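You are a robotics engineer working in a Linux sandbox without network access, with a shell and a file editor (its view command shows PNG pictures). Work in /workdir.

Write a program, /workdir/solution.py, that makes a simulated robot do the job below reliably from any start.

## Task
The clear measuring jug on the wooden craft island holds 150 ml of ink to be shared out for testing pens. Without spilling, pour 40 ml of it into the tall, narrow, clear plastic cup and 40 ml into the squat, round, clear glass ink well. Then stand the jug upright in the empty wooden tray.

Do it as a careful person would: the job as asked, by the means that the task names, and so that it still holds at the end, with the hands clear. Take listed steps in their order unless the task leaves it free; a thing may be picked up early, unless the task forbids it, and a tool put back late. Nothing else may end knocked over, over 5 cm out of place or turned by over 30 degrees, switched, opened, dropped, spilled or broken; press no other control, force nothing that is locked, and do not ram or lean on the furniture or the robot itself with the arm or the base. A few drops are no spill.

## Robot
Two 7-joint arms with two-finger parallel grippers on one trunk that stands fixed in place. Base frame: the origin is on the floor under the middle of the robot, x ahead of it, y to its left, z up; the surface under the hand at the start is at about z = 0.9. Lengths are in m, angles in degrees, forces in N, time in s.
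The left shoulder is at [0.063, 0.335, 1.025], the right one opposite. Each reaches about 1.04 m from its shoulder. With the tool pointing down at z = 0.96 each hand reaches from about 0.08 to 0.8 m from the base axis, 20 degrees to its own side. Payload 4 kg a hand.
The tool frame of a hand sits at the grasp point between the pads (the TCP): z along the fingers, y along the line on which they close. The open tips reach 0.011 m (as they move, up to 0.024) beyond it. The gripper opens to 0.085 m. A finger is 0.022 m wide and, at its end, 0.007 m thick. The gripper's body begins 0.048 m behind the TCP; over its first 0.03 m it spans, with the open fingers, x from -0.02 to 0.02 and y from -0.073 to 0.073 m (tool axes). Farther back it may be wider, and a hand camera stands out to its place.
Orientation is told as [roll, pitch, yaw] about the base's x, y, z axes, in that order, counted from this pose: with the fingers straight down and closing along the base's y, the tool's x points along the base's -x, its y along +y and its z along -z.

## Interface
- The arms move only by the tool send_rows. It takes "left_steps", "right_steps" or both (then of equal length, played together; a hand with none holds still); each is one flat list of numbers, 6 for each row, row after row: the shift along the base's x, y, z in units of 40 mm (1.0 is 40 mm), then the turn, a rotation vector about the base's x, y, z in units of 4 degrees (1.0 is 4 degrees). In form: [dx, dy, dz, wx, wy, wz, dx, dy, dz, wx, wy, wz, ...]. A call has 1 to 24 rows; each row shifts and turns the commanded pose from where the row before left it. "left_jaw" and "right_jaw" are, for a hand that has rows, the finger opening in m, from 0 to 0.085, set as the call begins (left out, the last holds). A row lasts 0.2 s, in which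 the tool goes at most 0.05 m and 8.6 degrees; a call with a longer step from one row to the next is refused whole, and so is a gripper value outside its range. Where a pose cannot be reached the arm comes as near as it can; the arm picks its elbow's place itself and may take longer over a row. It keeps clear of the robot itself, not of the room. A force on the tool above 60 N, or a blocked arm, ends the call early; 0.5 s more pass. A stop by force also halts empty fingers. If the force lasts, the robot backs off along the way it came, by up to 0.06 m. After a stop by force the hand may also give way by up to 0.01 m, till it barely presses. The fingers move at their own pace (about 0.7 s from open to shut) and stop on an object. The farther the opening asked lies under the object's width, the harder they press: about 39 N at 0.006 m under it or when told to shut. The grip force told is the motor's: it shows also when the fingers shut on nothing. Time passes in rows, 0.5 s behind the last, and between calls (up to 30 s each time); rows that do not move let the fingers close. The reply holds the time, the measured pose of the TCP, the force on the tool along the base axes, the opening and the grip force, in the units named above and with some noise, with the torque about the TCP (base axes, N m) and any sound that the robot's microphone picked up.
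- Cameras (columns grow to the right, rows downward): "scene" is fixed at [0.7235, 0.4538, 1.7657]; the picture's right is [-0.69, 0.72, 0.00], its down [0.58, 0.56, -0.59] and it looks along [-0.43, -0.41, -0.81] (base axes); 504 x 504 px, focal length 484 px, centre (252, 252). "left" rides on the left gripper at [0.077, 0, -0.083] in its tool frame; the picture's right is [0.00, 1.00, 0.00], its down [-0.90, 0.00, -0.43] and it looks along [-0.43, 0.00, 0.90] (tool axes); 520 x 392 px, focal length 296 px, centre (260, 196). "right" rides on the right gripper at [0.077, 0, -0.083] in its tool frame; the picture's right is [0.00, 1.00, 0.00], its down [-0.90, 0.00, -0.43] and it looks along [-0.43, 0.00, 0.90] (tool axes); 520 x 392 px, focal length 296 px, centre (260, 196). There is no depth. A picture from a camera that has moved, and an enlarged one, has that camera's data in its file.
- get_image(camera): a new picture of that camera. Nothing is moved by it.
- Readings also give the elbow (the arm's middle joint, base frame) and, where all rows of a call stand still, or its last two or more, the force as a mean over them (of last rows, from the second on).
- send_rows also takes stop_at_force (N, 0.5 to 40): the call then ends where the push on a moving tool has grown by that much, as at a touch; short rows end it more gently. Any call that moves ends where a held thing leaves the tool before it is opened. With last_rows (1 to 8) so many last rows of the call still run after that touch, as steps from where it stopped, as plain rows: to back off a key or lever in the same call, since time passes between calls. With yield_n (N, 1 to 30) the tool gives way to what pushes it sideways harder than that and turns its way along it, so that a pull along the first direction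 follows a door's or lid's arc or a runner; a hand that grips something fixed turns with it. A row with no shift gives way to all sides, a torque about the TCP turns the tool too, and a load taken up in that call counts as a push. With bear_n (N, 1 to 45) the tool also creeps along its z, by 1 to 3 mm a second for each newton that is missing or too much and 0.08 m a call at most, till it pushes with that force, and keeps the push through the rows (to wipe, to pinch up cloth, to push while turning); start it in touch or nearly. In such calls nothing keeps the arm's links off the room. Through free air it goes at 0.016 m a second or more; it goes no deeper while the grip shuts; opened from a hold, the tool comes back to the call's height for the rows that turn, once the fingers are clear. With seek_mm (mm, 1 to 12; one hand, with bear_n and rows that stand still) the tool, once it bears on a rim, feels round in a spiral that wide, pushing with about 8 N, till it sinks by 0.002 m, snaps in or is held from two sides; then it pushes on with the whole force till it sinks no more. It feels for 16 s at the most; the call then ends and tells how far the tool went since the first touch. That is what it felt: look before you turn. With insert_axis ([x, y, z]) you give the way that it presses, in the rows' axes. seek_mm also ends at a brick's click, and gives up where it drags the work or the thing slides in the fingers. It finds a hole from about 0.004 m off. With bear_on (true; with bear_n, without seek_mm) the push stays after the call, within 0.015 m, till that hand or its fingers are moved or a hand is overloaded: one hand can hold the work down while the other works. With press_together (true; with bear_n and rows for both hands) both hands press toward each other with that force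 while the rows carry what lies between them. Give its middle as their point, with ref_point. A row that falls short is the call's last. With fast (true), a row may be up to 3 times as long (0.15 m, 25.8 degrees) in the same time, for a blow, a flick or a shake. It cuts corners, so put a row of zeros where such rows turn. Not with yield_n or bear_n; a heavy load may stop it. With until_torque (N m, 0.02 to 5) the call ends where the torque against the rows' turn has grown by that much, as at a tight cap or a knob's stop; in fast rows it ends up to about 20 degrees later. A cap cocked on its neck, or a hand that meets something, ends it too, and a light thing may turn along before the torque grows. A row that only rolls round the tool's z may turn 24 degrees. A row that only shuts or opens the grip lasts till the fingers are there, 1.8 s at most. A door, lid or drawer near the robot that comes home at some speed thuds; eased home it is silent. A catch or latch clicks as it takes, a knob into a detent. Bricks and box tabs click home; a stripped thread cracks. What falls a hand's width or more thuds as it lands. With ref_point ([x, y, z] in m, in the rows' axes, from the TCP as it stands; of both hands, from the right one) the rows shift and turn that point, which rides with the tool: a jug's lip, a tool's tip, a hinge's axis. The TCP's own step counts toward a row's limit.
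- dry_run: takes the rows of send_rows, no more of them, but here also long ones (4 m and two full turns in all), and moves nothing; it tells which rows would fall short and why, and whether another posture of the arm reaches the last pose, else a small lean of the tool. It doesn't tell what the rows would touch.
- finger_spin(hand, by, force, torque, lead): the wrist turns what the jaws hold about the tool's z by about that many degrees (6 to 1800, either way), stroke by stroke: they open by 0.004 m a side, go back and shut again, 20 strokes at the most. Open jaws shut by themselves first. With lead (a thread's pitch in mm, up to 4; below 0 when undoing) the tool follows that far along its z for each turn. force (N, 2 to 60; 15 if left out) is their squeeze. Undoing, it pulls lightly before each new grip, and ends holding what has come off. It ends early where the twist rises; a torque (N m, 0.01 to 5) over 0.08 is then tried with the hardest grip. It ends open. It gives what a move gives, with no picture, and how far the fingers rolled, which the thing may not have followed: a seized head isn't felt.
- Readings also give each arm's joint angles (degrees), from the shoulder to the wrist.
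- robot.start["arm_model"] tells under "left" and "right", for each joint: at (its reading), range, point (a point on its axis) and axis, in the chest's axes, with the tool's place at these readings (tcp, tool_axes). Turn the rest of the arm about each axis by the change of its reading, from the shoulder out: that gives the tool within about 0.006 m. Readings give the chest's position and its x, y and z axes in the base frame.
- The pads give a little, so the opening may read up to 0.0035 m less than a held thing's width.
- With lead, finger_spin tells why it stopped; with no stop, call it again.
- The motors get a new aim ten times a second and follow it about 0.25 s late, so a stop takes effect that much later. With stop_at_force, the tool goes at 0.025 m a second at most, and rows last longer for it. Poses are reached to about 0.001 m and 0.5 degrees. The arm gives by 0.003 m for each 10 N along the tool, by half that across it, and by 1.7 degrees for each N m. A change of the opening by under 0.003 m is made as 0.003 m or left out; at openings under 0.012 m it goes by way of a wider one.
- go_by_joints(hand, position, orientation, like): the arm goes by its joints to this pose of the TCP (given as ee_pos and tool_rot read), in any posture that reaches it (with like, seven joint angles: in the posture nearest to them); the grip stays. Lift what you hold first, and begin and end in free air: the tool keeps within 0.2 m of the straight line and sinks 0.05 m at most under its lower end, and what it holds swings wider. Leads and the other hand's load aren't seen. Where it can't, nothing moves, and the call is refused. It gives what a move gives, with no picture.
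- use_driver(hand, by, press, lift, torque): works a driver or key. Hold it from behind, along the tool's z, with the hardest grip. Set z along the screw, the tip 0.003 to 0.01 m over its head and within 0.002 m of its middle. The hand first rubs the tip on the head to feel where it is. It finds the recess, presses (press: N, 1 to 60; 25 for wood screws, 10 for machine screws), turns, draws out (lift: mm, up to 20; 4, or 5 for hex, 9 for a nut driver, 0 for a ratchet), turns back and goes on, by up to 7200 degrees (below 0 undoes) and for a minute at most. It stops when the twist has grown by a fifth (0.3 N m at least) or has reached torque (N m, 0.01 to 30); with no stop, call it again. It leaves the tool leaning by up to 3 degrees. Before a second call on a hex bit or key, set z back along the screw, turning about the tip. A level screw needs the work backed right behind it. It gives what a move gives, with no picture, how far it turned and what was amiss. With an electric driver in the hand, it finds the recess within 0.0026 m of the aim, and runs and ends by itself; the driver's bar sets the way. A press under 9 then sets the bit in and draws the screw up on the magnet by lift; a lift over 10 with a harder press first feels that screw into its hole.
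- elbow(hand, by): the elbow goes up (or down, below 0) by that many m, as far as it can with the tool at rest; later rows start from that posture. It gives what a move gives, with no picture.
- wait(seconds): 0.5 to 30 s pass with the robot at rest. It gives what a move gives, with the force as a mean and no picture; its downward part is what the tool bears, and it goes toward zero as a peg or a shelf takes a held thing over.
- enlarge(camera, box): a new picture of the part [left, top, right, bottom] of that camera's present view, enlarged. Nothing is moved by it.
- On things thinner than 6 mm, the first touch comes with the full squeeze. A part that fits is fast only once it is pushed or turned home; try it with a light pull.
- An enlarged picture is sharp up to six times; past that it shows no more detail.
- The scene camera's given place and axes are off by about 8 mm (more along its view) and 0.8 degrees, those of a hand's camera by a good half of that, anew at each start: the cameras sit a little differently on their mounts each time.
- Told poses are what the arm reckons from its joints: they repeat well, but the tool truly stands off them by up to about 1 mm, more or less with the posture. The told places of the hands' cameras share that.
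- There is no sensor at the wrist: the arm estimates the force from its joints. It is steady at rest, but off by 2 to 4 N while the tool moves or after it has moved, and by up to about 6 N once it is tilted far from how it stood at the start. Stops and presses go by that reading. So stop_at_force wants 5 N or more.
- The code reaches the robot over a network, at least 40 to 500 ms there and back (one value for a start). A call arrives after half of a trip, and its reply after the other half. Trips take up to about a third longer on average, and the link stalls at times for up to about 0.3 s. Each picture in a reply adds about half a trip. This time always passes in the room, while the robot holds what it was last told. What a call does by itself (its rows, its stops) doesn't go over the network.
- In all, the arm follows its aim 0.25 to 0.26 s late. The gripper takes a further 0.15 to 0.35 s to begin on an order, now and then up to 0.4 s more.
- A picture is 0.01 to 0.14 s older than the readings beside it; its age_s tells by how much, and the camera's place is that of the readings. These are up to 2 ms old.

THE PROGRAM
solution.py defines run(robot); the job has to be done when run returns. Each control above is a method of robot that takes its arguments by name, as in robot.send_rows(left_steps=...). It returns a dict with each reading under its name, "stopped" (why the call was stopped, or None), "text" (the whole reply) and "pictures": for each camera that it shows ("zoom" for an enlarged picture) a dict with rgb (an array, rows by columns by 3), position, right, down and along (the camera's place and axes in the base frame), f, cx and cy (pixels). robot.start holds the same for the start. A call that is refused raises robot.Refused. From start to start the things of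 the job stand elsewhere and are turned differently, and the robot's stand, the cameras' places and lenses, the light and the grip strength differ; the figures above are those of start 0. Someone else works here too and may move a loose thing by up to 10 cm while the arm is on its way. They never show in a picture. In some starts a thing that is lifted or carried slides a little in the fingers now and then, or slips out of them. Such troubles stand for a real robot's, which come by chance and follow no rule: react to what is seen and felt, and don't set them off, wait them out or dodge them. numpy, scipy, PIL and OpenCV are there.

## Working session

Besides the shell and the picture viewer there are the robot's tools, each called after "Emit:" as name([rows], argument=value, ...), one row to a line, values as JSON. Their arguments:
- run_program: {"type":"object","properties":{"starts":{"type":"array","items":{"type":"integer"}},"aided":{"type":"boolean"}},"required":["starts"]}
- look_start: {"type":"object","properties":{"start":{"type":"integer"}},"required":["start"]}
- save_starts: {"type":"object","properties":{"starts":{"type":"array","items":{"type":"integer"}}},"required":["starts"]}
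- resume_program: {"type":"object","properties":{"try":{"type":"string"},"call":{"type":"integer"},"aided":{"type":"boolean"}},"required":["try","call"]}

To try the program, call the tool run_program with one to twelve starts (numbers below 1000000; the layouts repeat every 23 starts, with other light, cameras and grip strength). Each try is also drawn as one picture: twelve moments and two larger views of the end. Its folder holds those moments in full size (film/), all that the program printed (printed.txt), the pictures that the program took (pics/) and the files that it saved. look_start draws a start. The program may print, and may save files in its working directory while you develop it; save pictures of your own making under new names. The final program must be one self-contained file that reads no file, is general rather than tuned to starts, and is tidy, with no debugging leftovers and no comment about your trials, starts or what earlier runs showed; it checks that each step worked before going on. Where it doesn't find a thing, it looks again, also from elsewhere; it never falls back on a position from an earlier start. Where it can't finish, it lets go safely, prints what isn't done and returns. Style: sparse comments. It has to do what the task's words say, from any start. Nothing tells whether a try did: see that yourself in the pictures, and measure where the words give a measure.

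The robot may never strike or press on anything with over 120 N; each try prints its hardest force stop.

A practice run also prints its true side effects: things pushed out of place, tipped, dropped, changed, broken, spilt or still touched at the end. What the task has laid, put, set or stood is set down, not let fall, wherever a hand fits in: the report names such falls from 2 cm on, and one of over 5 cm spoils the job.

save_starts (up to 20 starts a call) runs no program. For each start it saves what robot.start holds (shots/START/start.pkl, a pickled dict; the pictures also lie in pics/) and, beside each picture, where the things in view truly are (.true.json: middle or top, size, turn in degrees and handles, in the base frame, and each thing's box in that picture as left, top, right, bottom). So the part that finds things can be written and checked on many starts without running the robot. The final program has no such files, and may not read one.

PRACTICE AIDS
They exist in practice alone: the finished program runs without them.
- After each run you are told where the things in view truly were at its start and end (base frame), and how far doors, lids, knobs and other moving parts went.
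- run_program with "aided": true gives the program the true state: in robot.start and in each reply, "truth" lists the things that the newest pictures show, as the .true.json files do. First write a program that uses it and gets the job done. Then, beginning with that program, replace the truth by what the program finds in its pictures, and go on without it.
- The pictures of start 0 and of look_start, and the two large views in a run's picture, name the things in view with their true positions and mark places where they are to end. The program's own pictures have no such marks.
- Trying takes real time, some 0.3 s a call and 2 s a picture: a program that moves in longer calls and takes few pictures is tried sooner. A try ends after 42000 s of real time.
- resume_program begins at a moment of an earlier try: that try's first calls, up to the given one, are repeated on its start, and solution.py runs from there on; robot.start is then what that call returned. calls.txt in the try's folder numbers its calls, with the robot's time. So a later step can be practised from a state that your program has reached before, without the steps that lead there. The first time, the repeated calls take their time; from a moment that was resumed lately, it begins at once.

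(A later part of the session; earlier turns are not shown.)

```bash
cd /workdir && cat src/i_job.py
```

```text
# ---------------------------------------------------------------- the job

UNKNOWN = [(0.55, y, 0.27, TABLE + 0.17) for y in (-0.45, -0.15, 0.15, 0.45)]  # the table before it has been seen
SURVEY = [(45, 62, 0.4, 0.06), (100, 48, 0.5, 0.04), (170, 58, 0.46, 0.12)]  # bearing, height, range, aim to the side


    """Things are not as planned; the step is planned anew."""


class Job:
    def __init__(self, robot):
        self.robot, self.body = robot, Body(robot)
        self.mounts = {hand: np.zeros(6) for hand in OTHER}
        self.jug, self.cup, self.well, self.tray = self.things = Jug(), Cup(), Well(), Tray()
        self.goals = [self.cup, self.well, self.tray]
        self.clutter = UNKNOWN
        self.doser = Doser()
        self.hand = self.hold = self.state = None  # who holds the jug, how, and where it is
        self.grasped = self.slide = None  # the hold as it was taken, and how far the jug has slid since
        self.widths = []  # the grip's width at the grasp and at each measured slide
        self.retakes = 5

    def standing(self, but=()):
        """The things known to stand on the table."""
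        return [t for t in self.things if t.values is not None and t not in but and not (t is self.jug and self.hand)]

    def posts(self, but=()):
        return self.clutter + [post for thing in self.standing(but) for post in thing.posts()]

    # ------------------------------------------------------------ looking

    def look(self, hand):
        return View(self.robot.get_image(camera=hand)["pictures"][hand], self.mounts[hand])

    def zoom(self, hand, view, point, reach):
        """The part of the hand's present view that lies within reach of a point, enlarged."""
        size = np.array(view.rgb.shape[1::-1])
        half = np.clip(reach * view.scale(point) / size[1], 0.09, 0.5) * size
        middle = np.clip(view.project(point), half, size - half)
        reply = self.robot.enlarge(camera=hand, box=np.r_[middle - half, middle + half].astype(int).tolist())
        return View(reply["pictures"]["zoom"], self.mounts[hand])

    def survey(self):
        """Look the table over from several sides, true the cameras and find the things."""
        views = [View(self.robot.start["pictures"][hand], self.mounts[hand]) for hand in OTHER]
        for shift in (0, 25, -25):
            for bearing, height, distance, aside in SURVEY:
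                for hand, side in SIDE.items():
                    if self.body.aim_camera(hand, np.array([0.45, side * aside, TABLE]),
                                            side * rad(bearing + shift + np.array([0, 10, -10, 20, -20])),
                                            rad([height, height + 6]), [distance, distance - 0.05], UNKNOWN):
                        views.append(self.look(hand))
            if calibrate(views, list(self.mounts.values())) < 0.001:
                break
        else:
            raise Failed("the cameras do not agree on the table")
        self.bare = seen_from_all(views, lambda view: warmth(view) > 0.55, [0]) > 0.55
        for thing in (self.jug, self.tray, self.well, self.cup):
            if not self.pick_out(thing, views):
                self.find(thing)
        self.clutter = clutter(views, [post for thing in self.things for post in thing.posts()])

    def pick_out(self, thing, views, within=1.0):
        """Search the views for a thing, no farther than within from where it was."""
        others = self.standing(but=[thing]) if isinstance(thing, Vessel) else []
        allowed = post_gap(REGION, [post for other in others for post in other.posts()]) > 0.005
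        if thing.values is not None:
            allowed &= np.linalg.norm(REGION - thing.place, axis=2) < within
        values, match = thing.search(views, allowed)
        self.note("search", thing, values, match)
        if match <= thing.least:
            return False
        thing.values = values
        if thing is self.jug:
            self.find_handle()
        return True

    def look_around(self, target, attempt, reach=None):
        """Views of a place from several sides, other ones at each attempt; enlarged if reach is given."""
        hands = sorted((hand for hand in OTHER if hand != self.hand), key=lambda hand: -SIDE[hand] * target[1])
        views, posts = [], self.posts() + [(*target[:2], 0.2, TABLE + 0.15)]
        for k, bearing in enumerate((60, 90, 160)):
            hand = hands[k % len(hands)]
            bearings = SIDE[hand] * rad(bearing + (0, 25, -25, 45)[attempt] + np.array([0, 15, -15, 30, -30]))
            if self.body.aim_camera(hand, target, bearings, rad([55, 65, 45]), [0.38 + 0.04 * attempt, 0.5], posts):
                view = self.look(hand)
                views.append(self.zoom(hand, view, target, reach) if reach else view)
        return views

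    def find(self, thing):
        """Look for a thing from new sides: first near where it was, then all over the table."""
        for attempt in range(4):
            near = thing.values is not None and attempt < 2
            views = self.look_around(thing.place if near else np.array([0.45, 0, TABLE]), attempt)
            if views and self.pick_out(thing, views, 0.17 if near and not attempt else 1.0):
                return
        raise Failed(f"the {thing.name} was not found")

    def find_handle(self):
        views = []
        for attempt in range(4):
            views += self.look_around(self.jug.place + 0.08 * UP, attempt, 0.12)
            values, match = self.jug.face(views)
            self.note("search", self.jug, values, match)
            if match > 0.11 - 0.01 * attempt:
                self.jug.values = values
                return
        raise Failed("the jug's handle was not found")

    def confirm(self, thing, views):
        """Refine a thing's place; if it is not there any more, find it and plan anew."""
        values, match = thing.check(views)
        self.note("confirm", thing, values, match)
        before = thing.values
        if match > thing.sure and np.linalg.norm(values[:2] - before[:2]) < 0.007:
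            thing.values = before + thing.trust * (values - before)
        elif not thing.doubts or match < thing.sure * 0.6 ** thing.doubts:
            self.retire()
            self.find(thing)
            moved = np.linalg.norm(thing.values[:2] - before[:2])
            thing.doubts = thing.doubts + 1 if moved < 0.008 else 0  # found where it was: it only shows badly
            raise Again(f"the {thing.name} is {moved:.3f} m from where it was")

    def confirm_jug(self, hand):
        point = placed(np.array([0.04, 0, 0.09]), self.jug.values)
        self.confirm(self.jug, [self.zoom(hand, self.look(hand), point, 0.065)])

    def confirm_vessel(self, vessel, view):
        self.confirm(vessel, [self.zoom(OTHER[self.hand], view, vessel.place + 0.5 * vessel.height * UP, 0.06)])
        self.jug.amount = FULL - self.cup.amount - self.well.amount

    def check_hold(self, view):
        """Measure how the jug sits in the fingers; if it has slid, move the hand to make up for it."""
        views = [self.look(self.hand)]
        if view is not None:
            views.append(self.zoom(OTHER[self.hand], view, jug_points(self.state, JUG_BALLS[1:2])[0], 0.1))
        slide, match = measure_slide(views, self.grasped, self.body.pose(self.hand), self.slide, self.jug.amount)
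        hold = slid(self.grasped, slide)
        self.note("hold", hold, slide, match)
        tolerance = 0 if len(self.widths) == 1 else 0.0025 if self.width() < self.widths[-1] - 0.0002 else 0.0055
        if match > 0.07 and swept(hold, self.hold) > tolerance:
            self.slide = slide
            self.widths.append(self.width())
            self.doser.doubt(0.0005)
            self.set_hold(hold)
            self.move([self.state])

    def note(self, *args):
        pass

    # ------------------------------------------------------------ handling the jug

    def set_hold(self, hold):
        self.hold = hold
        self.body.loads[self.hand] = (JUG_BALLS - hold.p) @ hold.R

    def width(self):
        return self.body.state[self.hand + "_grip_width"]

    def loose(self, narrowing=0.0011):
        """Whether the jug has slid so far that it had better be taken anew."""
        return bool(self.hand and self.retakes > 0) and (
            self.width() < self.widths[0] - narrowing or self.slide[2] < -0.011 or abs(self.slide[5]) > rad(3.2))

    def measured_state(self):
        p, R = self.body.pose(self.hand)
        axes = R @ self.hold.R.T
        return np.r_[p + axes @ (LIP - self.hold.p), np.arctan2(-axes[0, 1], axes[1, 1]), np.arctan2(axes[2, 0], axes[2, 2])]

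    def check_grip(self, stopped):
        """Raise if the jug has left the fingers or its motion was cut short."""
        if self.width() < 0.042 or "left the tool" in (stopped or ""):
            self.let_go()
            self.find(self.jug)
            raise Again("the jug slipped out of the fingers")
        if stopped:
            self.state = self.measured_state()
            self.state[4] = min(self.state[4], READY_TILT)
            self.body.line(self.hand, *self.hold.tool(self.state))
            raise (Again if stopped == "out of reach" else Failed)(f"the {self.hand} arm was stopped: {stopped}")

    def move(self, states, step=0.012):
        """Take the jug to one state in a straight line, or through many, one to a row."""
        p, R = self.hold.tool(np.array(states))
        if len(states) == 1:
            self.check_grip(self.body.line(self.hand, p[0], R[0], step))
        else:
            self.check_grip(self.body.rows(self.hand, zip(p, R)))
        self.state = states[-1]

    def retire(self):
        """Lift the held jug clear of whatever stands on the table."""
        if self.hand and raised(self.state, CARRY_HEIGHT)[2] > self.state[2] + 0.005:
            self.move([raised(self.state, CARRY_HEIGHT)], 0.02)

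    def let_go(self):
        hand, state = self.hand, self.measured_state()
        self.jug.values = np.r_[jug_points(state, np.zeros((1, 3)))[0, :2], state[3]]
        self.hand = self.hold = self.state = None
        del self.body.loads[hand]
        self.body.jaw(hand, 0.075)
        self.body.line(hand, self.body.aim[hand][0] + APPROACH * UP)
        self.body.jaw(hand, 0.085)

    def make_way(self, hand, postures):
        """Get the other arm out of the way of the given postures."""
        other, sweep = OTHER[hand], self.body.solid(hand, postures)
        if ball_gap(*self.body.solid(other), *sweep) < 0.05 and not self.body.stow(other, self.posts(), sweep):
            raise Failed(f"the {other} arm could not make way")

    def legs(self, goals):
        """First legs toward the goals as (hand, leg), the best first."""
        posts = self.posts(but=[self.jug])
        if self.hand:
            arm, q = self.body.arms[self.hand], self.body.joints(self.hand)
            return [(self.hand, leg) for leg in plan(arm, q[None], self.hold[None], self.state[None], goals, posts)]
        return self.grasps(self.jug.place, self.jug.values[2], goals)

    def grasps(self, foot, yaw, goals):
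        found = [(hand, leg) for hand, arm in self.body.arms.items()
                 for leg in plan_grasp(arm, foot, yaw, goals, self.posts(but=[self.jug]))]
        return sorted(found, key=lambda item: (-item[1].reach, item[1].cost))

    def spots(self):
        """Bare places between the arms, the roomiest first."""
        room = np.minimum(post_gap(REGION, self.posts(but=[self.jug])), CELL * ndimage.distance_transform_edt(self.bare))
        inside = (REGION[..., 0] > 0.39) & (REGION[..., 0] < 0.6) & (np.abs(REGION[..., 1]) < 0.3) & (room > 0.08)
        score = np.where(inside, 1 + np.minimum(room, 0.11) - 0.2 * np.abs(REGION[..., 1]), 0)
        for _ in range(6):
            if score.max() > 0:
                place = REGION.reshape(-1, 3)[score.argmax()]
                score[np.linalg.norm(REGION - place, axis=2) < 0.06] = 0
                yield Spot(place)

    def detour(self):
        """The best carry to a spot from which a new grasp leads on to the goals, as (spot, hand, leg)."""
        best, merit = None, (0, 0)
        for spot in self.spots():
            tried = []
            for hand, leg in self.legs([spot]):
                if len(tried) < 5 and all(abs(wrap(leg.end[3] - yaw)) > 0.6 for yaw in tried):
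                    tried.append(leg.end[3])
                    for _, onward in self.grasps(spot.place, leg.end[3], self.goals)[:1]:
                        if (onward.reach, -onward.cost - leg.cost) > merit:
                            best, merit = (spot, hand, leg), (onward.reach, -onward.cost - leg.cost)
            if merit[0] == len(self.goals) and merit[1] > -2.5:
                break
        return best

    def next_leg(self):
        """The next carry: to the next goal or, if this grasp is loose or cannot get there, to a spot."""
        direct = [(self.goals[0], hand, leg) for hand, leg in self.legs(self.goals)[:1]]
        if direct and (self.goals[0] is self.tray or not self.loose()):
            return direct[0]
        detour = self.detour()
        if direct:
            self.retakes = self.retakes - 1 if detour else 0
        elif not detour:
            raise Failed(f"no way to bring the jug to the {self.goals[0].name}")
        return detour or direct[0]

    def grasp(self, hand, leg):
        body = self.body
        p, R = leg.hold.tool(leg.start)
        above = body.arms[hand].solve(leg.q[None], (p + APPROACH * UP)[None], R[None], 6)[0][0]
        self.make_way(hand, np.vstack([np.linspace(body.joints(hand), above, 8), leg.q]))
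        if not body.swing(hand, above, self.posts()):
            body.stow(hand, self.posts())
            raise Again("the way to the jug was not free")
        self.confirm_jug(hand)
        state = standing(self.jug.place, self.jug.values[2])
        p, R = leg.hold.tool(state)
        stopped = body.line(hand, p + 0.04 * UP, R) or body.line(hand, p, stop_at_force=10)
        self.hand, self.state, self.grasped, self.slide = hand, state, leg.hold, np.zeros(6)
        self.set_hold(leg.hold)
        if stopped or not 0.047 < body.jaw(hand, 0) < 0.053:
            self.let_go()
            self.find(self.jug)
            raise Again("the fingers did not close on the handle")
        self.widths = [self.width()]
        self.move([state + 0.025 * LIFT], 0.007)
        if self.loose(0.0008):
            self.retakes -= 1
            self.put_down(state, 0.03)
            raise Again("the jug slid as it was lifted")
        self.jug.base = 0.0

    def carry(self, leg, hover):
        self.make_way(self.hand, leg.postures)
        for count in range(12, 90, 2):
            states = carry(self.body.arms[self.hand], self.hold[None], leg.start[None], leg.end[None], hover, leg.style[None], count)[0]
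            p, R = self.hold.tool(np.vstack([leg.start, states]))
            if (np.linalg.norm(np.diff(p, axis=0), axis=1).max() < 0.035
                    and np.linalg.norm(turn_of(R[1:] @ transpose(R[:-1])), axis=1).max() < rad(8)):
                break
        self.move(states)

    def watch(self, leg):
        """Bring the free hand's camera to the side of where the leg ends; gives its view."""
        other, yaw = OTHER[self.hand], leg.end[3]
        target = jug_points(leg.end, np.array([[-0.04, 0, 0.1]]))[0] * [1, 1, 0] + (TABLE + 0.08) * UP
        sides = np.ravel([[angle, -angle] for angle in (90, 110, 70, 130, 52)])
        if not self.body.aim_camera(other, target, yaw + rad(sides), rad([28, 38, 48]), [0.28, 0.36], self.posts(),
                                    self.body.solid(self.hand, leg.postures[15:])):
            return None
        return self.look(other)

    def put_down(self, end, leeway=0.015):
        """Lower the jug onto the state end until it bears there, and let go."""
        p, R = self.hold.tool(end)
        stopped = (self.body.line(self.hand, p + 0.006 * UP, R, stop_at_force=9)
                   or self.body.line(self.hand, p - 0.015 * UP, step=0.002, stop_at_force=6))
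        self.state = self.measured_state()
        self.note("touch", stopped, self.state[2] - end[2])
        self.check_grip(None)
        if self.state[2] > end[2] + leeway:
            self.retire()
            raise Again("the jug met something on its way down")
        self.let_go()

    def set_down(self, goal, leg):
        hand, view = self.hand, self.watch(leg)
        if goal is self.tray:
            self.confirm(goal, [self.look(hand)] + [view] * (view is not None))
        self.check_hold(view)
        self.put_down(goal.visit(self.body.arms[hand], leg.end[3:4], [])[0][0, 0])
        self.jug.base = goal.floor
        with suppress(Again):
            self.confirm_jug(hand)
        if goal is self.tray and not goal.holds(self.jug):
            raise Again("the jug is not in the tray")

    # ------------------------------------------------------------ pouring

    def fill(self, vessel, leg):
        """Pour in doses, reading the level after each."""
        view, yaw = self.watch(leg), leg.end[3]
        if view is None:
            vessel.barred.append(yaw)
            raise Again(f"the {vessel.name} cannot be watched there")
        self.confirm_vessel(vessel, view)
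        self.move([pouring(vessel, yaw, READY_TILT) + 0.03 * LIFT], 0.02)
        self.check_hold(view)
        if not self.loose():
            self.move([pouring(vessel, yaw, READY_TILT)])
            self.confirm_vessel(vessel, view)
            self.doser.doubt(0.0004)
        while vessel.amount < SHARE - 2:
            self.check_hold(view)
            if self.loose():
                raise Again("the jug has slid in the fingers")
            if vessel.doses > (8 if vessel.amount else 2):
                raise Failed(f"the level in the {vessel.name} does not rise as it should")
            held, top = self.jug.amount, self.doser.choose(self.jug.amount, SHARE - vessel.amount)
            vessel.doses += 1
            self.move(pouring(vessel, yaw, dose_tilts(top)))
            self.robot.wait(seconds=1)
            self.confirm_vessel(vessel, view)
            self.note("dose", vessel, top, held)
            self.doser.learn(held, top, held - self.jug.amount)

    # ------------------------------------------------------------ the whole

    def step(self):
        goal, hand, leg = self.next_leg()
        self.note("leg", goal, hand, leg)
        if not self.hand:
            self.grasp(hand, leg)
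            return
        self.carry(leg, goal.hover)
        if isinstance(goal, Vessel):
            self.fill(goal, leg)
        else:
            self.set_down(goal, leg)
        if goal is self.goals[0]:
            self.goals.pop(0)

    def work(self):
        self.survey()
        for _ in range(36):
            try:
                self.step()
            except Again as news:
                print(f"Planning anew: {news}.")
            if not self.goals:
                return
        raise Failed("too many setbacks")

    def leave(self):
        """Stand the jug somewhere safe if it is still held, and take the hands away."""
        for goal in [self.tray, *self.spots()] if self.hand else []:
            with suppress(Again, Failed, self.robot.Refused):
                for _, leg in self.legs([goal])[:1] if self.hand else []:
                    self.carry(leg, goal.hover)
                    self.put_down(leg.end, 0.03)
        for hand in OTHER:
            if hand != self.hand:
                self.body.stow(hand, self.posts())


def run(robot):
    job = Job(robot)
    try:
        job.work()
    except (Failed, robot.Refused) as trouble:
        print(f"Stopped: {trouble}.")
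    job.leave()
    print(f"The cup holds {job.cup.amount:.0f} ml and the ink well {job.well.amount:.0f} ml.")
    for goal in job.goals:
        print("Not done:", "standing the jug in the tray." if goal is job.tray else f"filling the {goal.name}.")
    if job.hand:
        print(f"No safe place was within reach, so the {job.hand} hand still holds the jug.")
```

```bash
cd /workdir && cat src/a_geom.py src/b_arm.py src/c_plan.py
```

```text
"""Share ink from a jug between a pen cup and an ink well, then stand the jug in the tray.

One hand carries the jug by its handle; the other hand's camera reads the ink level.
Lengths are in m, angles in radians unless a name says otherwise, amounts in ml.
"""
from contextlib import suppress
from itertools import islice

import cv2
import numpy as np
from scipy import ndimage
from scipy.optimize import least_squares
from scipy.spatial.transform import Rotation

rad = np.radians
FULL, SHARE = 150.0, 40.0
TABLE = 0.9
UP = np.array([0.0, 0.0, 1.0])
TOOL_ZERO = np.diag([-1.0, 1.0, -1.0])
CAMERA_AT = np.array([0.077, 0.0, -0.083])
CAMERA_AXES = np.array([[0, 1, 0], [-0.9029, 0, -0.4299], [-0.4299, 0, 0.9029]]).T

# Jug frame: origin under the middle of its floor, x toward the handle.
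LIP = np.array([-0.072, 0.0, 0.141])
GRIP = np.array([0.0755, 0.0, 0.118])  # one finger inside the wall, the other behind the handle


class Failed(Exception):
    """A step of the job could not be done."""


def unit(v):
    return v / np.linalg.norm(v, axis=-1, keepdims=True)


def wrap(angle):
    return (angle + np.pi) % (2 * np.pi) - np.pi


def heading(angle):
    angle = np.asarray(angle, float)
    return np.stack([np.cos(angle), np.sin(angle), 0 * angle], -1)


def spin(axis, angle):
    """Rotation matrices about one unit axis for any array of angles."""
    k = np.cross(np.eye(3), axis)
    angle = np.asarray(angle, float)[..., None, None]
    return np.eye(3) + np.sin(angle) * k + (1 - np.cos(angle)) * (k @ k)


def turn_of(R):
    return Rotation.from_matrix(R).as_rotvec()


def apply(R, v):
    return (R @ np.asarray(v)[..., None])[..., 0]


def transpose(R):
    return np.swapaxes(R, -1, -2)


def eased(n):
    t = np.arange(1, n + 1) / n
    return t * t * (3 - 2 * t)


def jug_axes(yaw, tilt):
    return spin(UP, yaw) @ spin([0, -1, 0], tilt)


# ---------------------------------------------------------------- arms

HAND_BALLS = np.array([
    [0, .048, 0, .014], [0, -.048, 0, .014], [0, .055, -.04, .02], [0, -.055, -.04, .02],
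    [0, .05, -.07, .025], [0, -.05, -.07, .025], [0, 0, -.085, .04], [0, 0, -.125, .045],
    [0, 0, -.17, .048], [0, 0, -.22, .048], [0, 0, -.27, .05], [0, 0, -.31, .058],
    [.083, 0, -.097, .033], [.055, .025, -.16, .03], [.055, -.025, -.16, .03]])
ARM_RADII = np.r_[HAND_BALLS[:, 3], np.full(10, 0.06)]


class Arm:
    """Kinematics of one arm; every method takes whole batches of postures."""

    def __init__(self, start, hand):
        model = start["arm_model"][hand]
        chest = np.array(start["chest position"])
        self.rest = rad(model["at"])
        self.low, self.high = rad(model["range"]).T
        self.low[3] = rad(12)  # a straight elbow is as bad as a limit
        self.points = np.array(model["point"]) + chest
        self.axes = unit(np.array(model["axis"]))
        self.tcp = np.array(model["tcp"]) + chest
        self.tool = Rotation.from_matrix(np.array(model["tool_axes"]).T).as_matrix()

    def forward(self, q):
        R, t = np.eye(3), np.zeros(q.shape[:-1] + (3,))
        points, axes = [], []
        for i in range(7):
            points.append(R @ self.points[i] + t)
            R = R @ spin(self.axes[i], q[..., i] - self.rest[i])
            axes.append(R @ self.axes[i])
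            t = points[-1] - R @ self.points[i]
        return R @ self.tcp + t, R @ self.tool, np.stack(points, -2), np.stack(axes, -2)

    def solve(self, q, p, R, rounds):
        """Least joint motion toward the poses, as the arm's own controller moves."""
        for k in range(rounds + 1):
            at, axes_now, points, axes = self.forward(q)
            error = np.c_[p - at, 0.3 * turn_of(R @ transpose(axes_now))]
            miss = np.linalg.norm(error, axis=1)
            if k == rounds:
                return q, miss
            error *= np.minimum(1, 0.15 / (miss + 1e-9))[:, None]
            J = np.concatenate([np.cross(axes, at[:, None] - points), 0.3 * axes], 2)
            step = apply(J, np.linalg.solve(transpose(J) @ J + 2e-4 * np.eye(6), error[..., None])[..., 0])
            q = np.clip(q + step / np.maximum(1, np.abs(step).max(1) / 0.4)[:, None], self.low, self.high)

    def slack(self, q):
        return np.minimum(q - self.low, self.high - q).min(-1)

    def postures(self, p, R, also=None):
        """Elbow-up postures for the poses: (index of the pose, posture)."""
        side = self.axes[0, 2]
        wrist = p - 0.31 * R[:, :, 2] - self.points[1]
        seeds = []
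        for swivel in (-0.7, 0, 0.7):
            for roll, bend in ((0, 1.2), (1.6, 1.0), (-1.6, 1.0), (1.6, -1.0), (-1.6, -1.0)):
                for twist in (-1.7, 1.7):
                    seed = np.tile([0, 0.5, swivel, 1.3, roll, bend, twist], (len(p), 1))
                    seed[:, 0] = side * np.arctan2(wrist[:, 1], wrist[:, 0]) + 0.7 * swivel
                    seeds.append(seed)
        if also is not None:
            seeds.append(np.tile(also, (len(p), 1)))
        which = np.tile(np.arange(len(p)), len(seeds))
        q, miss = self.solve(np.concatenate(seeds), p[which], R[which], 22)
        good = (miss < 5e-4) & (self.forward(q)[2][:, 3, 2] > 1.2)
        which, q = which[good], q[good]
        first = np.unique(np.c_[which, np.round(q / 0.6)], axis=0, return_index=True)[1]
        return which[first], q[first]

    def balls(self, q):
        """Middles of the balls (ARM_RADII) that cover the arm."""
        p, R, points, _ = self.forward(q)
        hand = p[..., None, :] + HAND_BALLS[:, :3] @ transpose(R)
        share = np.linspace(0, 1, 6)[:5, None]
        links = [points[..., a, None, :] * (1 - share) + points[..., b, None, :] * share
                 for a, b in ((1, 3), (3, 5))]
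        return np.concatenate([hand] + links, -2)


def post_gap(points, posts):
    """Distance of the points from the nearest upright post (x, y, radius, top)."""
    x, y, z = np.moveaxis(points, -1, 0)
    gap = np.ones(x.shape)
    for px, py, radius, top in posts:
        gap = np.minimum(gap, np.hypot(np.maximum(np.hypot(x - px, y - py) - radius, 0), np.maximum(z - top, 0)))
    return gap


def room_gap(balls, posts):
    """Least gap between an arm and the table, the robot's mast or the posts."""
    gap = np.minimum(balls[..., 2] - TABLE, post_gap(balls, [(0, 0, 0.05, 2.0), *posts]))
    return (gap - ARM_RADII).min(-1)


def ball_gap(a, a_radii, b, b_radii):
    square = (a * a).sum(-1)[..., None] + (b * b).sum(-1) - 2 * a @ b.T
    return (np.sqrt(np.maximum(square, 0)) - a_radii[:, None] - b_radii).min((-1, -2))


# ---------------------------------------------------------------- planning
# A jug state is [x, y, z, yaw, tilt], with x, y, z the place of its lip.

READY_TILT = rad(50)
CARRY_HEIGHT = 0.11
APPROACH = 0.07  # the open hand comes down, and goes up again, by this much
CARRY_STYLES = np.array([[0, 0], [0.12, 0], [0.06, 1]])
LIFT = np.eye(5)[2]
RING = heading(np.arange(12) * np.pi / 6)
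JUG_SKIN = np.concatenate([RING * (0.05 + 0.066 * z) + UP * z for z in np.linspace(0, 0.145, 5)]
                          + [[LIP, [0.1, 0, 0.03], [0.1, 0, 0.08]]])
JUG_BALLS = np.array([[0, 0, 0.03], [0, 0, 0.075], [0, 0, 0.12]])
JUG_RADII = np.array([0.06, 0.06, 0.07])


class Hold:
    """The tool's pose in the jug's frame (one, or a batch)."""

    def __init__(self, p, R):
        self.p, self.R = p, R

    def __getitem__(self, index):
        return Hold(self.p[index], self.R[index])

    def tool(self, state):
        axes = jug_axes(state[..., 3], state[..., 4])
        return state[..., :3] + apply(axes, self.p - LIP), axes @ self.R


HOLDS = Hold(np.array([GRIP, GRIP]), TOOL_ZERO @ spin(UP, [np.pi / 2, -np.pi / 2]))


def jug_points(state, points):
    return state[..., None, :3] + (points - LIP) @ transpose(jug_axes(state[..., 3], state[..., 4]))


def standing(foot, yaw):
    yaw = np.asarray(yaw, float)[..., None]
    return np.concatenate([foot + apply(jug_axes(yaw[..., 0], 0), LIP), yaw, 0 * yaw], -1)


def pouring(vessel, yaw, tilt):
    """The lip just over the vessel's mouth, no lower than the jug's foot allows."""
    yaw, tilt = np.broadcast_arrays(np.asarray(yaw, float), np.asarray(tilt, float))
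    lip = vessel.place + vessel.set_back * heading(yaw)
    foot = 0.010 + LIP[2] * np.cos(tilt) - 0.022 * np.sin(tilt)
    lip[..., 2] = TABLE + np.maximum(foot, vessel.height + vessel.lip_gap + 0.06 * np.maximum(rad(64) - tilt, 0))
    return np.concatenate([lip, yaw[..., None], tilt[..., None]], -1)


def smooth(x):
    x = np.clip(x, 0, 1)
    return x * x * (3 - 2 * x)


def raised(states, height):
    """The states lifted until the whole jug is that high above the table."""
    lowest = jug_points(states, JUG_SKIN[:12])[..., 2].min(-1)
    return states + np.maximum(TABLE + height - lowest, 0)[..., None] * LIFT


def carry(arm, hold, a, b, hover, style, count):
    """Paths (batch, step, state) from a up and over to above b.

    A style tells how far the wrist bows toward the shoulder and whether the jug rides upright."""
    def wrist(state):
        p, R = hold.tool(state)
        return p - 0.31 * R[..., 2]

    share = np.linspace(0, 1, count + 1)[1:, None, None]
    top_a, top_b, over = raised(a, CARRY_HEIGHT), raised(b, hover), smooth((share - 0.15) / 0.85)
    pull, upright = style.T[:, :, None]
    path = top_a * (1 - over) + top_b * over
    path[..., 4:] *= 1 - upright * smooth(np.minimum(share - 0.1, 1 - share) / 0.35)
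    path = raised(path - LIFT, (CARRY_HEIGHT + (hover - CARRY_HEIGHT) * smooth(1.6 * over - 0.6))[..., 0])
    goal = wrist(top_a) * (1 - over) + wrist(top_b) * over
    goal += pull * 4 * over * (1 - over) * unit((arm.points[1] - goal) * [1, 1, 0])
    path[..., :2] += (goal - wrist(path))[..., :2]
    return np.swapaxes(path + (a - top_a) * (1 - smooth(share / 0.25)), 0, 1)


def jug_gap(states, posts):
    return post_gap(jug_points(states, JUG_SKIN), posts).min(-1)


def strain(arm, q, posts):
    """Above 0 near a joint limit or an obstacle; above 1 too near."""
    return np.maximum((rad(16) - arm.slack(q)) / rad(11), (0.035 - room_gap(arm.balls(q), posts)) / 0.025)


def follow(arm, q, hold, path, posts):
    """Run jug paths through the arm; gives the postures (batch, step, joint) and the worst strain."""
    postures, worst = [], np.zeros(len(q))
    for k in range(path.shape[1]):
        before = q
        q, miss = arm.solve(q, *hold.tool(path[:, k]), 3)
        worst = np.maximum.reduce([worst, strain(arm, q, posts), miss / 0.002 - 0.3,
                                   np.abs(q - before).max(1) / 0.6 - 0.5])
        postures.append(q)
    return np.stack(postures, 1), worst


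class Leg:
    """One carry: its start posture and hold, its path and postures, and how many goals lie open from it."""

    def __init__(self, q, hold, start, end, style, path, postures):
        self.q, self.hold, self.start, self.end, self.style = q, hold, start, end, style
        self.path, self.postures = path, postures
        self.reach, self.cost = 0, np.inf


def plan(arm, q, hold, state, goals, posts):
    """Beam search through the goals from a batch of starts; gives the first legs, the best first."""
    legs, origin, cost = [], None, np.maximum(strain(arm, q, posts), 0) * 2
    for depth, goal in enumerate(goals):
        turns = rad(np.arange(-240, 241, 20 if depth else 10))
        i, turn, style = (g.ravel() for g in np.meshgrid(range(len(q)), turns, range(len(CARRY_STYLES))))
        visit, fault = goal.visit(arm, state[i, 3] + turn, posts)
        p, R = hold[i].tool(visit[:, 0])
        keep = (fault < 1) & (np.linalg.norm(p - 0.31 * R[..., 2] - arm.points[1], axis=1) < 0.735)
        if not keep.any():
            break
        i, turn, style, visit, fault = i[keep], turn[keep], CARRY_STYLES[style[keep]], visit[keep], fault[keep]
        path = carry(arm, hold[i], state[i], visit[:, 0], goal.hover, style, 16)
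        fault = np.maximum(fault, (0.02 - jug_gap(path[:, 3:], posts).min(1)) / 0.006)
        path = np.concatenate([path, visit], 1)
        postures, worst = follow(arm, q[i], hold[i], path, posts)
        worst = np.maximum(worst, fault)
        total = cost[i] + 2 * worst + 0.25 * np.abs(turn) + style @ [1, 0.3]
        order = np.argsort(total)
        order = order[worst[order] < 1]
        kind = np.c_[np.round(visit[:, 0, 3] / 0.3), np.round(postures[:, -1, 6] / 1.5), hold[i].R[:, 0, 1]]
        best = order[np.sort(np.unique(kind[order], axis=0, return_index=True)[1])][:28]
        if not len(best):
            break
        if depth == 0:
            legs = [Leg(q[i[k]], hold[i[k]], state[i[k]], visit[k, 0], style[k], path[k], postures[k]) for k in best]
        origin = origin[i[best]] if depth else np.arange(len(best))
        q, hold, state, cost = postures[best, -1], hold[i[best]], visit[best, -1], total[best]
        for k, c in reversed(list(zip(origin, cost))):
            legs[k].reach, legs[k].cost = depth + 1, c
    return sorted(legs, key=lambda leg: (-leg.reach, leg.cost))


def plan_grasp(arm, foot, yaw, goals, posts):
    start = standing(foot, yaw)
    which, q = arm.postures(*HOLDS.tool(start))
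    if not len(q):
        return []
    worst = follow(arm, q, HOLDS[which], np.tile(start + APPROACH * LIFT, (len(q), 1, 1)), posts)[1]
    keep = np.flatnonzero((worst < 1) & (strain(arm, q, posts) < 1))
    if not len(keep):
        return []
    return plan(arm, q[keep], HOLDS[which[keep]], np.tile(start, (len(keep), 1)), goals, posts)
```

```bash
cd /workdir && cat src/d_robot.py src/e_view.py src/f_fit.py
```

```text
# ---------------------------------------------------------------- moving

OTHER = {"left": "right", "right": "left"}
SIDE = {"left": 1, "right": -1}


def camera_pose(eye, target, down):
    """Tool poses that put the hand's camera at eye, aimed at target."""
    along = unit(target - eye)
    right = unit(np.cross(down, along))
    R = np.stack([right, np.cross(along, right), along], -1) @ CAMERA_AXES.T
    return eye - R @ CAMERA_AT, R


class Body:
    """The robot, with the bookkeeping that its calls need."""

    def __init__(self, robot):
        self.robot = robot
        self.state = robot.start
        self.arms = {hand: Arm(robot.start, hand) for hand in OTHER}
        self.aim = {hand: self.pose(hand) for hand in OTHER}
        self.loads = {}  # hand: the balls that cover what it holds, in the tool's frame
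        self.trails = {hand: [] for hand in OTHER}  # the postures that each arm has swung through
        self.random = np.random.default_rng(0)

    def pose(self, hand):
        turn = Rotation.from_euler("xyz", self.state[hand + "_tool_rot"], degrees=True)
        return np.array(self.state[hand + "_ee_pos"]), turn.as_matrix() @ TOOL_ZERO

    def joints(self, hand):
        return rad(self.state[hand + "_joint angles"])

    def solid(self, hand, q=None):
        """Middles and radii of the balls that cover an arm and its load, now or in the given postures."""
        q = self.joints(hand) if q is None else q
        balls, radii = self.arms[hand].balls(q), ARM_RADII
        if hand in self.loads:
            p, R, _, _ = self.arms[hand].forward(q)
            balls = np.concatenate([balls, p[..., None, :] + self.loads[hand] @ transpose(R)], -2)
            radii = np.r_[radii, JUG_RADII]
        return balls.reshape(-1, 3), np.resize(radii, balls.size // 3)

    def rows(self, hand, poses, **options):
        """One row for each pose; gives the reason if the motion was stopped."""
        steps, (p0, R0) = [], self.aim[hand]
        for p, R in poses:
            steps.append(np.r_[(p - p0) / 0.04, turn_of(R @ R0.T) / rad(4)])
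            p0, R0 = p, R
        for k in range(0, len(steps), 24):
            self.state = self.robot.send_rows(**{hand + "_steps": np.ravel(steps[k:k + 24]).tolist()}, **options)
            if self.state["stopped"] or "out of reach" in self.state["text"]:
                self.aim[hand] = self.pose(hand)
                return self.state["stopped"] or "out of reach"
        self.aim[hand] = (p0, R0)
        return None

    def line(self, hand, p, R=None, step=0.02, **options):
        p0, R0 = self.aim[hand]
        turn = np.zeros(3) if R is None else turn_of(R @ R0.T)
        count = int(1.5 * max(np.linalg.norm(p - p0) / step, np.linalg.norm(turn) / rad(7))) + 1
        return self.rows(hand, [(p0 + (p - p0) * t, Rotation.from_rotvec(turn * t).as_matrix() @ R0)
                                for t in eased(count)], **options)

    def jaw(self, hand, opening):
        self.rows(hand, [self.aim[hand]], **{hand + "_jaw": opening})
        return self.state[hand + "_grip_width"]

    def gap(self, hand, q, posts):
        balls = self.arms[hand].balls(q)
        return np.minimum(room_gap(balls, posts),
                          ball_gap(balls, ARM_RADII, *self.solid(OTHER[hand])) - 0.02)

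    def route(self, hand, goal, posts):
        """Postures that lead to goal, straight or by one stop, clear of everything; None if there are none."""
        arm, now = self.arms[hand], self.joints(hand)
        need = min(0.03, self.gap(hand, np.array([now, goal]), posts).min() - 0.003)

        def clear(a, b):
            count = int(np.abs(b - a).max() / 0.1) + 2
            return self.gap(hand, np.linspace(a, b, count), posts).min(0) > need

        if clear(now, goal):
            return [goal]
        share = self.random.uniform(0.1, 0.9, (90, 1))
        stops = now + (goal - now) * share + self.random.normal(size=(90, 7)) * [.4, .3, .3, .3, .4, .4, 0] - [0, .2, 0, 0, 0, 0, 0]
        stops = np.clip(stops, arm.low + 0.15, arm.high - 0.15)
        stops = stops[clear(np.tile(now, (90, 1)), stops) & clear(stops, np.tile(goal, (90, 1)))]
        if not len(stops):
            return None
        return [stops[np.argmin(np.abs(stops - now).max(1) + np.abs(stops - goal).max(1))], goal]

    def swing(self, hand, goal, posts):
        """Go to a posture by the joints; tells whether the arm got there."""
        for q in self.route(hand, goal, posts) or []:
            p, R, _, _ = self.arms[hand].forward(q)
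            angles = Rotation.from_matrix(R @ TOOL_ZERO).as_euler("xyz", degrees=True)
            self.trails[hand].append(self.joints(hand))
            try:
                self.state = self.robot.go_by_joints(hand=hand, position=p.tolist(), orientation=angles.tolist(),
                                                     like=np.degrees(q).tolist())
            except self.robot.Refused:
                return False
            self.aim[hand] = self.pose(hand) if self.state["stopped"] else (p, R)
            if self.state["stopped"]:
                return False
        return np.linalg.norm(self.pose(hand)[0] - self.arms[hand].forward(goal)[0]) < 0.005

    def reach(self, hand, p, R, cost, posts, avoid):
        """Swing to the cheapest of the poses that can be reached clear of the posts and of avoid."""
        arm = self.arms[hand]
        which, q = arm.postures(p, R, also=self.joints(hand))
        good = (self.gap(hand, q, posts) > 0.02) & (arm.slack(q) > rad(4))
        order = np.argsort(cost[which] + 0.3 * np.abs(q - self.joints(hand)).max(1))
        free = (k for k in order[good[order]] if avoid is None or ball_gap(arm.balls(q[k]), ARM_RADII, *avoid) > 0.03)
        return any(self.swing(hand, q[k], posts) for k in islice(free, 10))

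    def aim_camera(self, hand, target, bearings, heights, ranges, posts, avoid=None):
        """Put the hand's camera where it looks at target; earlier choices in each list are preferred."""
        choices = bearings, heights, ranges, rad([0, 50, -50])
        ranks = np.array(np.meshgrid(*[range(len(c)) for c in choices])).reshape(4, -1)
        bearing, height, distance, roll = (np.asarray(c)[r][:, None] for c, r in zip(choices, ranks))
        level = heading(bearing[:, 0])
        eye = target + distance * (level * np.cos(height) + UP * np.sin(height))
        down = (UP * np.cos(height) - level * np.sin(height)) * np.cos(roll) + np.cross(UP, level) * np.sin(roll)
        return self.reach(hand, *camera_pose(eye, target, down), [0.12, 0.4, 0.3, 0.3] @ ranks, posts, avoid)

    def stow(self, hand, posts, avoid=None):
        """Hold the hand high, on its own side; if the way there is barred, go back the way it came."""
        arm, trail = self.arms[hand], self.trails[hand]
        for back in [None] + trail[:-7:-1]:
            if back is not None and not self.swing(hand, back, posts):
                continue
            for bearing in rad([20, 45, 70]):
                q = np.array([arm.axes[0, 2] * SIDE[hand] * bearing, -0.05, 0, 1.2, 0, 1.85, self.joints(hand)[6]])
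                if (avoid is None or ball_gap(arm.balls(q), ARM_RADII, *avoid) > 0.05) and self.swing(hand, q, posts):
                    trail.clear()
                    return True
        return False


# ---------------------------------------------------------------- cameras

class View:
    """One picture from a hand's camera; mount is that camera's error, shared by all its pictures."""

    def __init__(self, picture, mount):
        self.rgb, self.mount = picture["rgb"], mount
        self.f, self.centre = picture["f"], np.array([picture["cx"], picture["cy"]]) - 0.5
        self.told_eye = np.array(picture["position"])
        self.told_axes = Rotation.from_matrix(np.c_[picture["right"], picture["down"], picture["along"]]).as_matrix()
        self.log = np.log(self.rgb.astype(np.float32) + 12)

    @property
    def eye(self):
        return self.told_eye + self.told_axes @ self.mount[:3]

    @property
    def axes(self):
        return self.told_axes @ cv2.Rodrigues(self.mount[3:])[0]

    def project(self, points):
        d = (points - self.eye) @ self.axes
        return self.centre + self.f * d[..., :2] / np.maximum(d[..., 2:], 0.01)

    def back(self, pixels, z):
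        ray = np.concatenate([(pixels - self.centre) / self.f, np.ones_like(pixels[..., :1])], -1) @ self.axes.T
        return self.eye + ray * (z - self.eye[2]) / ray[..., 2:]

    def scale(self, point):
        """Pixels to the metre at a point."""
        return self.f / max((point - self.eye) @ self.axes[:, 2], 0.01)

    def shows(self, pixels, margin=2):
        """Whether the pixels are in the picture and clear of the open fingers."""
        x, y = np.moveaxis((pixels - self.centre) / self.f, -1, 0)
        inside = (pixels > margin) & (pixels < np.array(self.rgb.shape[1::-1]) - 1 - margin)
        return inside.all(-1) & ((y < 0.13) | (np.abs(x) < 0.27))


def sample(image, pixels):
    pixels = np.asarray(pixels, np.float32)
    flat = pixels.reshape(-1, pixels.shape[-2], 2)
    values = cv2.remap(image, flat, None, cv2.INTER_LINEAR, borderMode=cv2.BORDER_REPLICATE)
    return values.reshape(pixels.shape[:-1] + image.shape[2:])


def blur(image, sigma):
    return cv2.GaussianBlur(image, (0, 0), sigma)


def grid(xs, ys, z=TABLE):
    return np.stack(np.broadcast_arrays(xs[:, None], ys[None, :], z), -1)


def grain_matches(a, b, search):
    """Cells of one flattened picture of the table and the cells of another that show the same grain."""
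    (image_a, seen_a), (image_b, seen_b) = a, b
    half, pairs = 15, []
    reach = half + search
    for i, j in np.argwhere((seen_a & seen_b)[::16, ::16]) * 16:
        if min(i, j, image_a.shape[0] - 1 - i, image_a.shape[1] - 1 - j) < reach:
            continue
        score = cv2.matchTemplate(image_b[i - reach:i + reach + 1, j - reach:j + reach + 1],
                                  image_a[i - half:i + half + 1, j - half:j + half + 1], cv2.TM_CCOEFF_NORMED)
        _, best, _, (x, y) = cv2.minMaxLoc(score)
        if best < 0.75 or not (0 < x < 2 * search and 0 < y < 2 * search):
            continue
        c = score[y - 1:y + 2, x - 1:x + 2]
        mixed = (c[2, 2] + c[0, 0] - c[2, 0] - c[0, 2]) / 4
        curve = np.array([[c[2, 1] + c[0, 1] - 2 * best, mixed], [mixed, c[1, 2] + c[1, 0] - 2 * best]])
        if np.linalg.eigvalsh(curve)[1] < -0.01:
            nudge = -np.linalg.solve(curve, [c[2, 1] - c[0, 1], c[1, 2] - c[1, 0]]) / 2
            pairs.append([[i, j], np.array([i + y, j + x]) - search + np.clip(nudge, -1, 1)])
    return np.array(pairs, float)


def calibrate(views, mounts):
    """Correct the mounts until all views agree on the table's grain; gives the disagreement left."""
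    cell, corner = 0.0015, np.array([0.2, -0.55])
    table = grid(corner[0] + cell * np.arange(440), corner[1] + cell * np.arange(760))
    spread = np.tile([0.004, 0.004, 0.008, 0.008, 0.008, 0.008], len(mounts))

    def flatten(view):
        pixels, grey = view.project(table), view.log.mean(2)
        flat = sample(grey, pixels)
        seen = view.shows(pixels) & (flat > np.log(55)) & (unit(view.eye - table)[..., 2] > 0.4)
        return blur(flat, 0.9) - blur(flat, 4), ndimage.minimum_filter(seen, 33)

    def misfit(x):
        for mount, values in zip(mounts, (x * spread).reshape(-1, 6)):
            mount[:] = values
        gaps = [(a.back(in_a, TABLE) - b.back(in_b, TABLE))[:, :2].ravel() for a, b, in_a, in_b in matches]
        return np.concatenate(gaps + [x * 0.0005]) / 0.0005

    for search in (16, 5, 3):
        flats, matches = [flatten(view) for view in views], []
        for i, a in enumerate(views):
            for j, b in enumerate(views[:i]):
                pairs = grain_matches(flats[i], flats[j], search)
                if len(pairs) > 3:
                    points = np.dstack([corner + cell * pairs, np.full(pairs.shape[:2], TABLE)])
                    matches.append((a, b, a.project(points[:, 0]), b.project(points[:, 1])))
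        if sum(len(match[2]) for match in matches) < 60:
            return np.inf
        fit = least_squares(misfit, np.concatenate(mounts) / spread, loss="soft_l1" if search > 5 else "cauchy")
        left = np.median(np.abs(misfit(fit.x))) * 0.0005
    return left


# ---------------------------------------------------------------- fitting shapes to pictures
# A cue turns colour profiles (place on the outline, outward step, log RGB) into evidence of at most 1.

TINT = np.float32([-0.78, 1.0, -0.25])  # cancels the grain; clear things come out higher than wood


def inkiness(log):
    """About 0.3 on the ink, 0 on grey and blue, below 0 on wood."""
    return (log[..., 0] + log[..., 2]) / 2 - log[..., 1]


def slope(profiles, order=1):
    along = ndimage.uniform_filter1d(profiles, 3, axis=0)
    return ndimage.gaussian_filter1d(along, 2, axis=1, order=order) * 5 ** order


def soft(x, scale):
    return x / (np.abs(x) + scale)


def tint_cue(profiles):
    tint, shade = -slope(profiles @ TINT), -slope(profiles[..., 0])
    return soft(tint, 0.025) * np.exp(-(tint / 0.17) ** 2 - ((shade + 0.12) / 0.3) ** 2)


def veil_cue(profiles):
    """Like tint_cue, but before a dark ground a clear wall shows as a light veil."""
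    shade = profiles.mean(-1)
    dark = np.clip((4.25 - ndimage.uniform_filter1d(shade, 9, axis=1)) / 0.3, 0, 1)
    return tint_cue(profiles) * (1 - dark) + dark * soft(-slope(shade), 0.15)


def ink_cue(profiles):
    glint = np.clip((profiles.min(-1) - 4.9) / 0.3, 0, 1)
    inky = np.clip(inkiness(profiles), -0.2, 0.3) - 0.15 * profiles[..., 1]
    return soft(-slope(inky * (1 - glint) - 0.45 * glint), 0.2)


def red_cue(profiles):
    return soft(-slope(inkiness(profiles), 2), 0.15)


def band_cue(profiles):
    return soft(-slope(profiles.mean(-1), 2), 0.3)


def line_cue(profiles):
    strength = soft(np.abs(slope(profiles.mean(-1), 2)), 0.15)
    strength = ndimage.gaussian_filter1d(strength, 1.5, axis=1)
    return 2 * (strength - ndimage.uniform_filter1d(strength, 25, axis=1))


def trace(view, corners, lines):
    """Places along a shape's lines, or along its outline if it has none: (from, to, share, outward)."""
    pixels = view.project(corners)
    if lines is None:
        hull = cv2.convexHull(pixels.astype(np.float32), returnPoints=False)[:, 0]
        lines = np.c_[hull, np.roll(hull, -1)]
    span = pixels[lines[:, 1]] - pixels[lines[:, 0]]
    length = np.linalg.norm(span, axis=1) + 1e-9
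    ends = np.cumsum(length)
    at = np.linspace(0, ends[-1], int(np.clip(ends[-1] / 2, 8, 200)), endpoint=False)
    k = np.searchsorted(ends, at, side="right")
    share = (1 - (ends[k] - at) / length[k])[:, None]
    return lines[k, 0], lines[k, 1], share, span[k, ::-1] * [1, -1] / length[k, None]


def evidence(view, part, values, spread, fineness):
    """A cue's strength across a part's outline, and how far each value shifts that outline."""
    shape, lines, cue = part
    corners = shape(values)
    a, b, share, outward = trace(view, corners, lines)

    def places(corners):
        pixels = view.project(corners)
        return pixels[a] * (1 - share) + pixels[b] * share

    here = places(corners)
    step = max(0.5, fineness * view.scale(corners.mean(0)) / 2)
    shifts = np.stack([((places(shape(values + 0.05 * nudge)) - here) * outward).sum(1) / (0.05 * step)
                       for nudge in np.diag(spread)], 1)
    reach = int(min(3 * np.linalg.norm(shifts, axis=1).max(), 70)) + 14
    pixels = here[:, None] + outward[:, None] * step * np.arange(-reach, reach + 1)[:, None]
    strength = cue(sample(view.log, pixels)) * view.shows(pixels)
    seen = view.shows(here) & ((corners[a] - view.eye) @ view.axes[:, 2] > 0.03)
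    return strength[seen], shifts[seen], max(seen.mean(), min(seen.sum() / 80, 1)) * (seen.sum() > 5)


def fit(parts, views, guess, spread, finenesses, prior=0.0, start=None):
    """The values near guess at which the parts (shape, lines, cue) match the views best, and the match."""
    random = np.random.default_rng(0)
    guess, spread = np.asarray(guess, float), np.asarray(spread, float)
    values, width, match = guess if start is None else start, spread, 0.0
    for fineness in finenesses:
        found = [evidence(view, part[:3], values, width, fineness) for view in views for part in parts if len(part) < 4 or view in part[3]]
        found = [item for item in found if item[2] > 0.25]
        if not found:
            return guess, 0.0
        middle, cover = np.zeros(len(guess)), np.eye(len(guess))
        for _ in range(6 + len(guess)):
            tries = np.vstack([middle, random.multivariate_normal(middle, cover, 15 * len(guess) ** 2)])
            scores = 0
            for strength, shifts, weight in found:
                at = np.clip(tries @ shifts.T + strength.shape[1] // 2, 0, strength.shape[1] - 1.001)
                rows, low = np.arange(len(strength)), at.astype(int)
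                scores = scores + weight * (strength[rows, low] * (low + 1 - at) + strength[rows, low + 1] * (at - low)).mean(1)
            scores = scores / (sum(item[2] for item in found) + 0.3 * len(parts))
            scores -= prior * (((values + tries * width - guess) / spread) ** 2).sum(1)
            best = tries[np.argsort(-scores)[:len(tries) // 10]]
            cover = 0.3 * cover + 0.7 * (best - middle).T @ (best - middle) / len(best)
            middle, match = best.mean(0), scores.max()
        values, width = values + middle * width, width * 0.4
    return values, match
```

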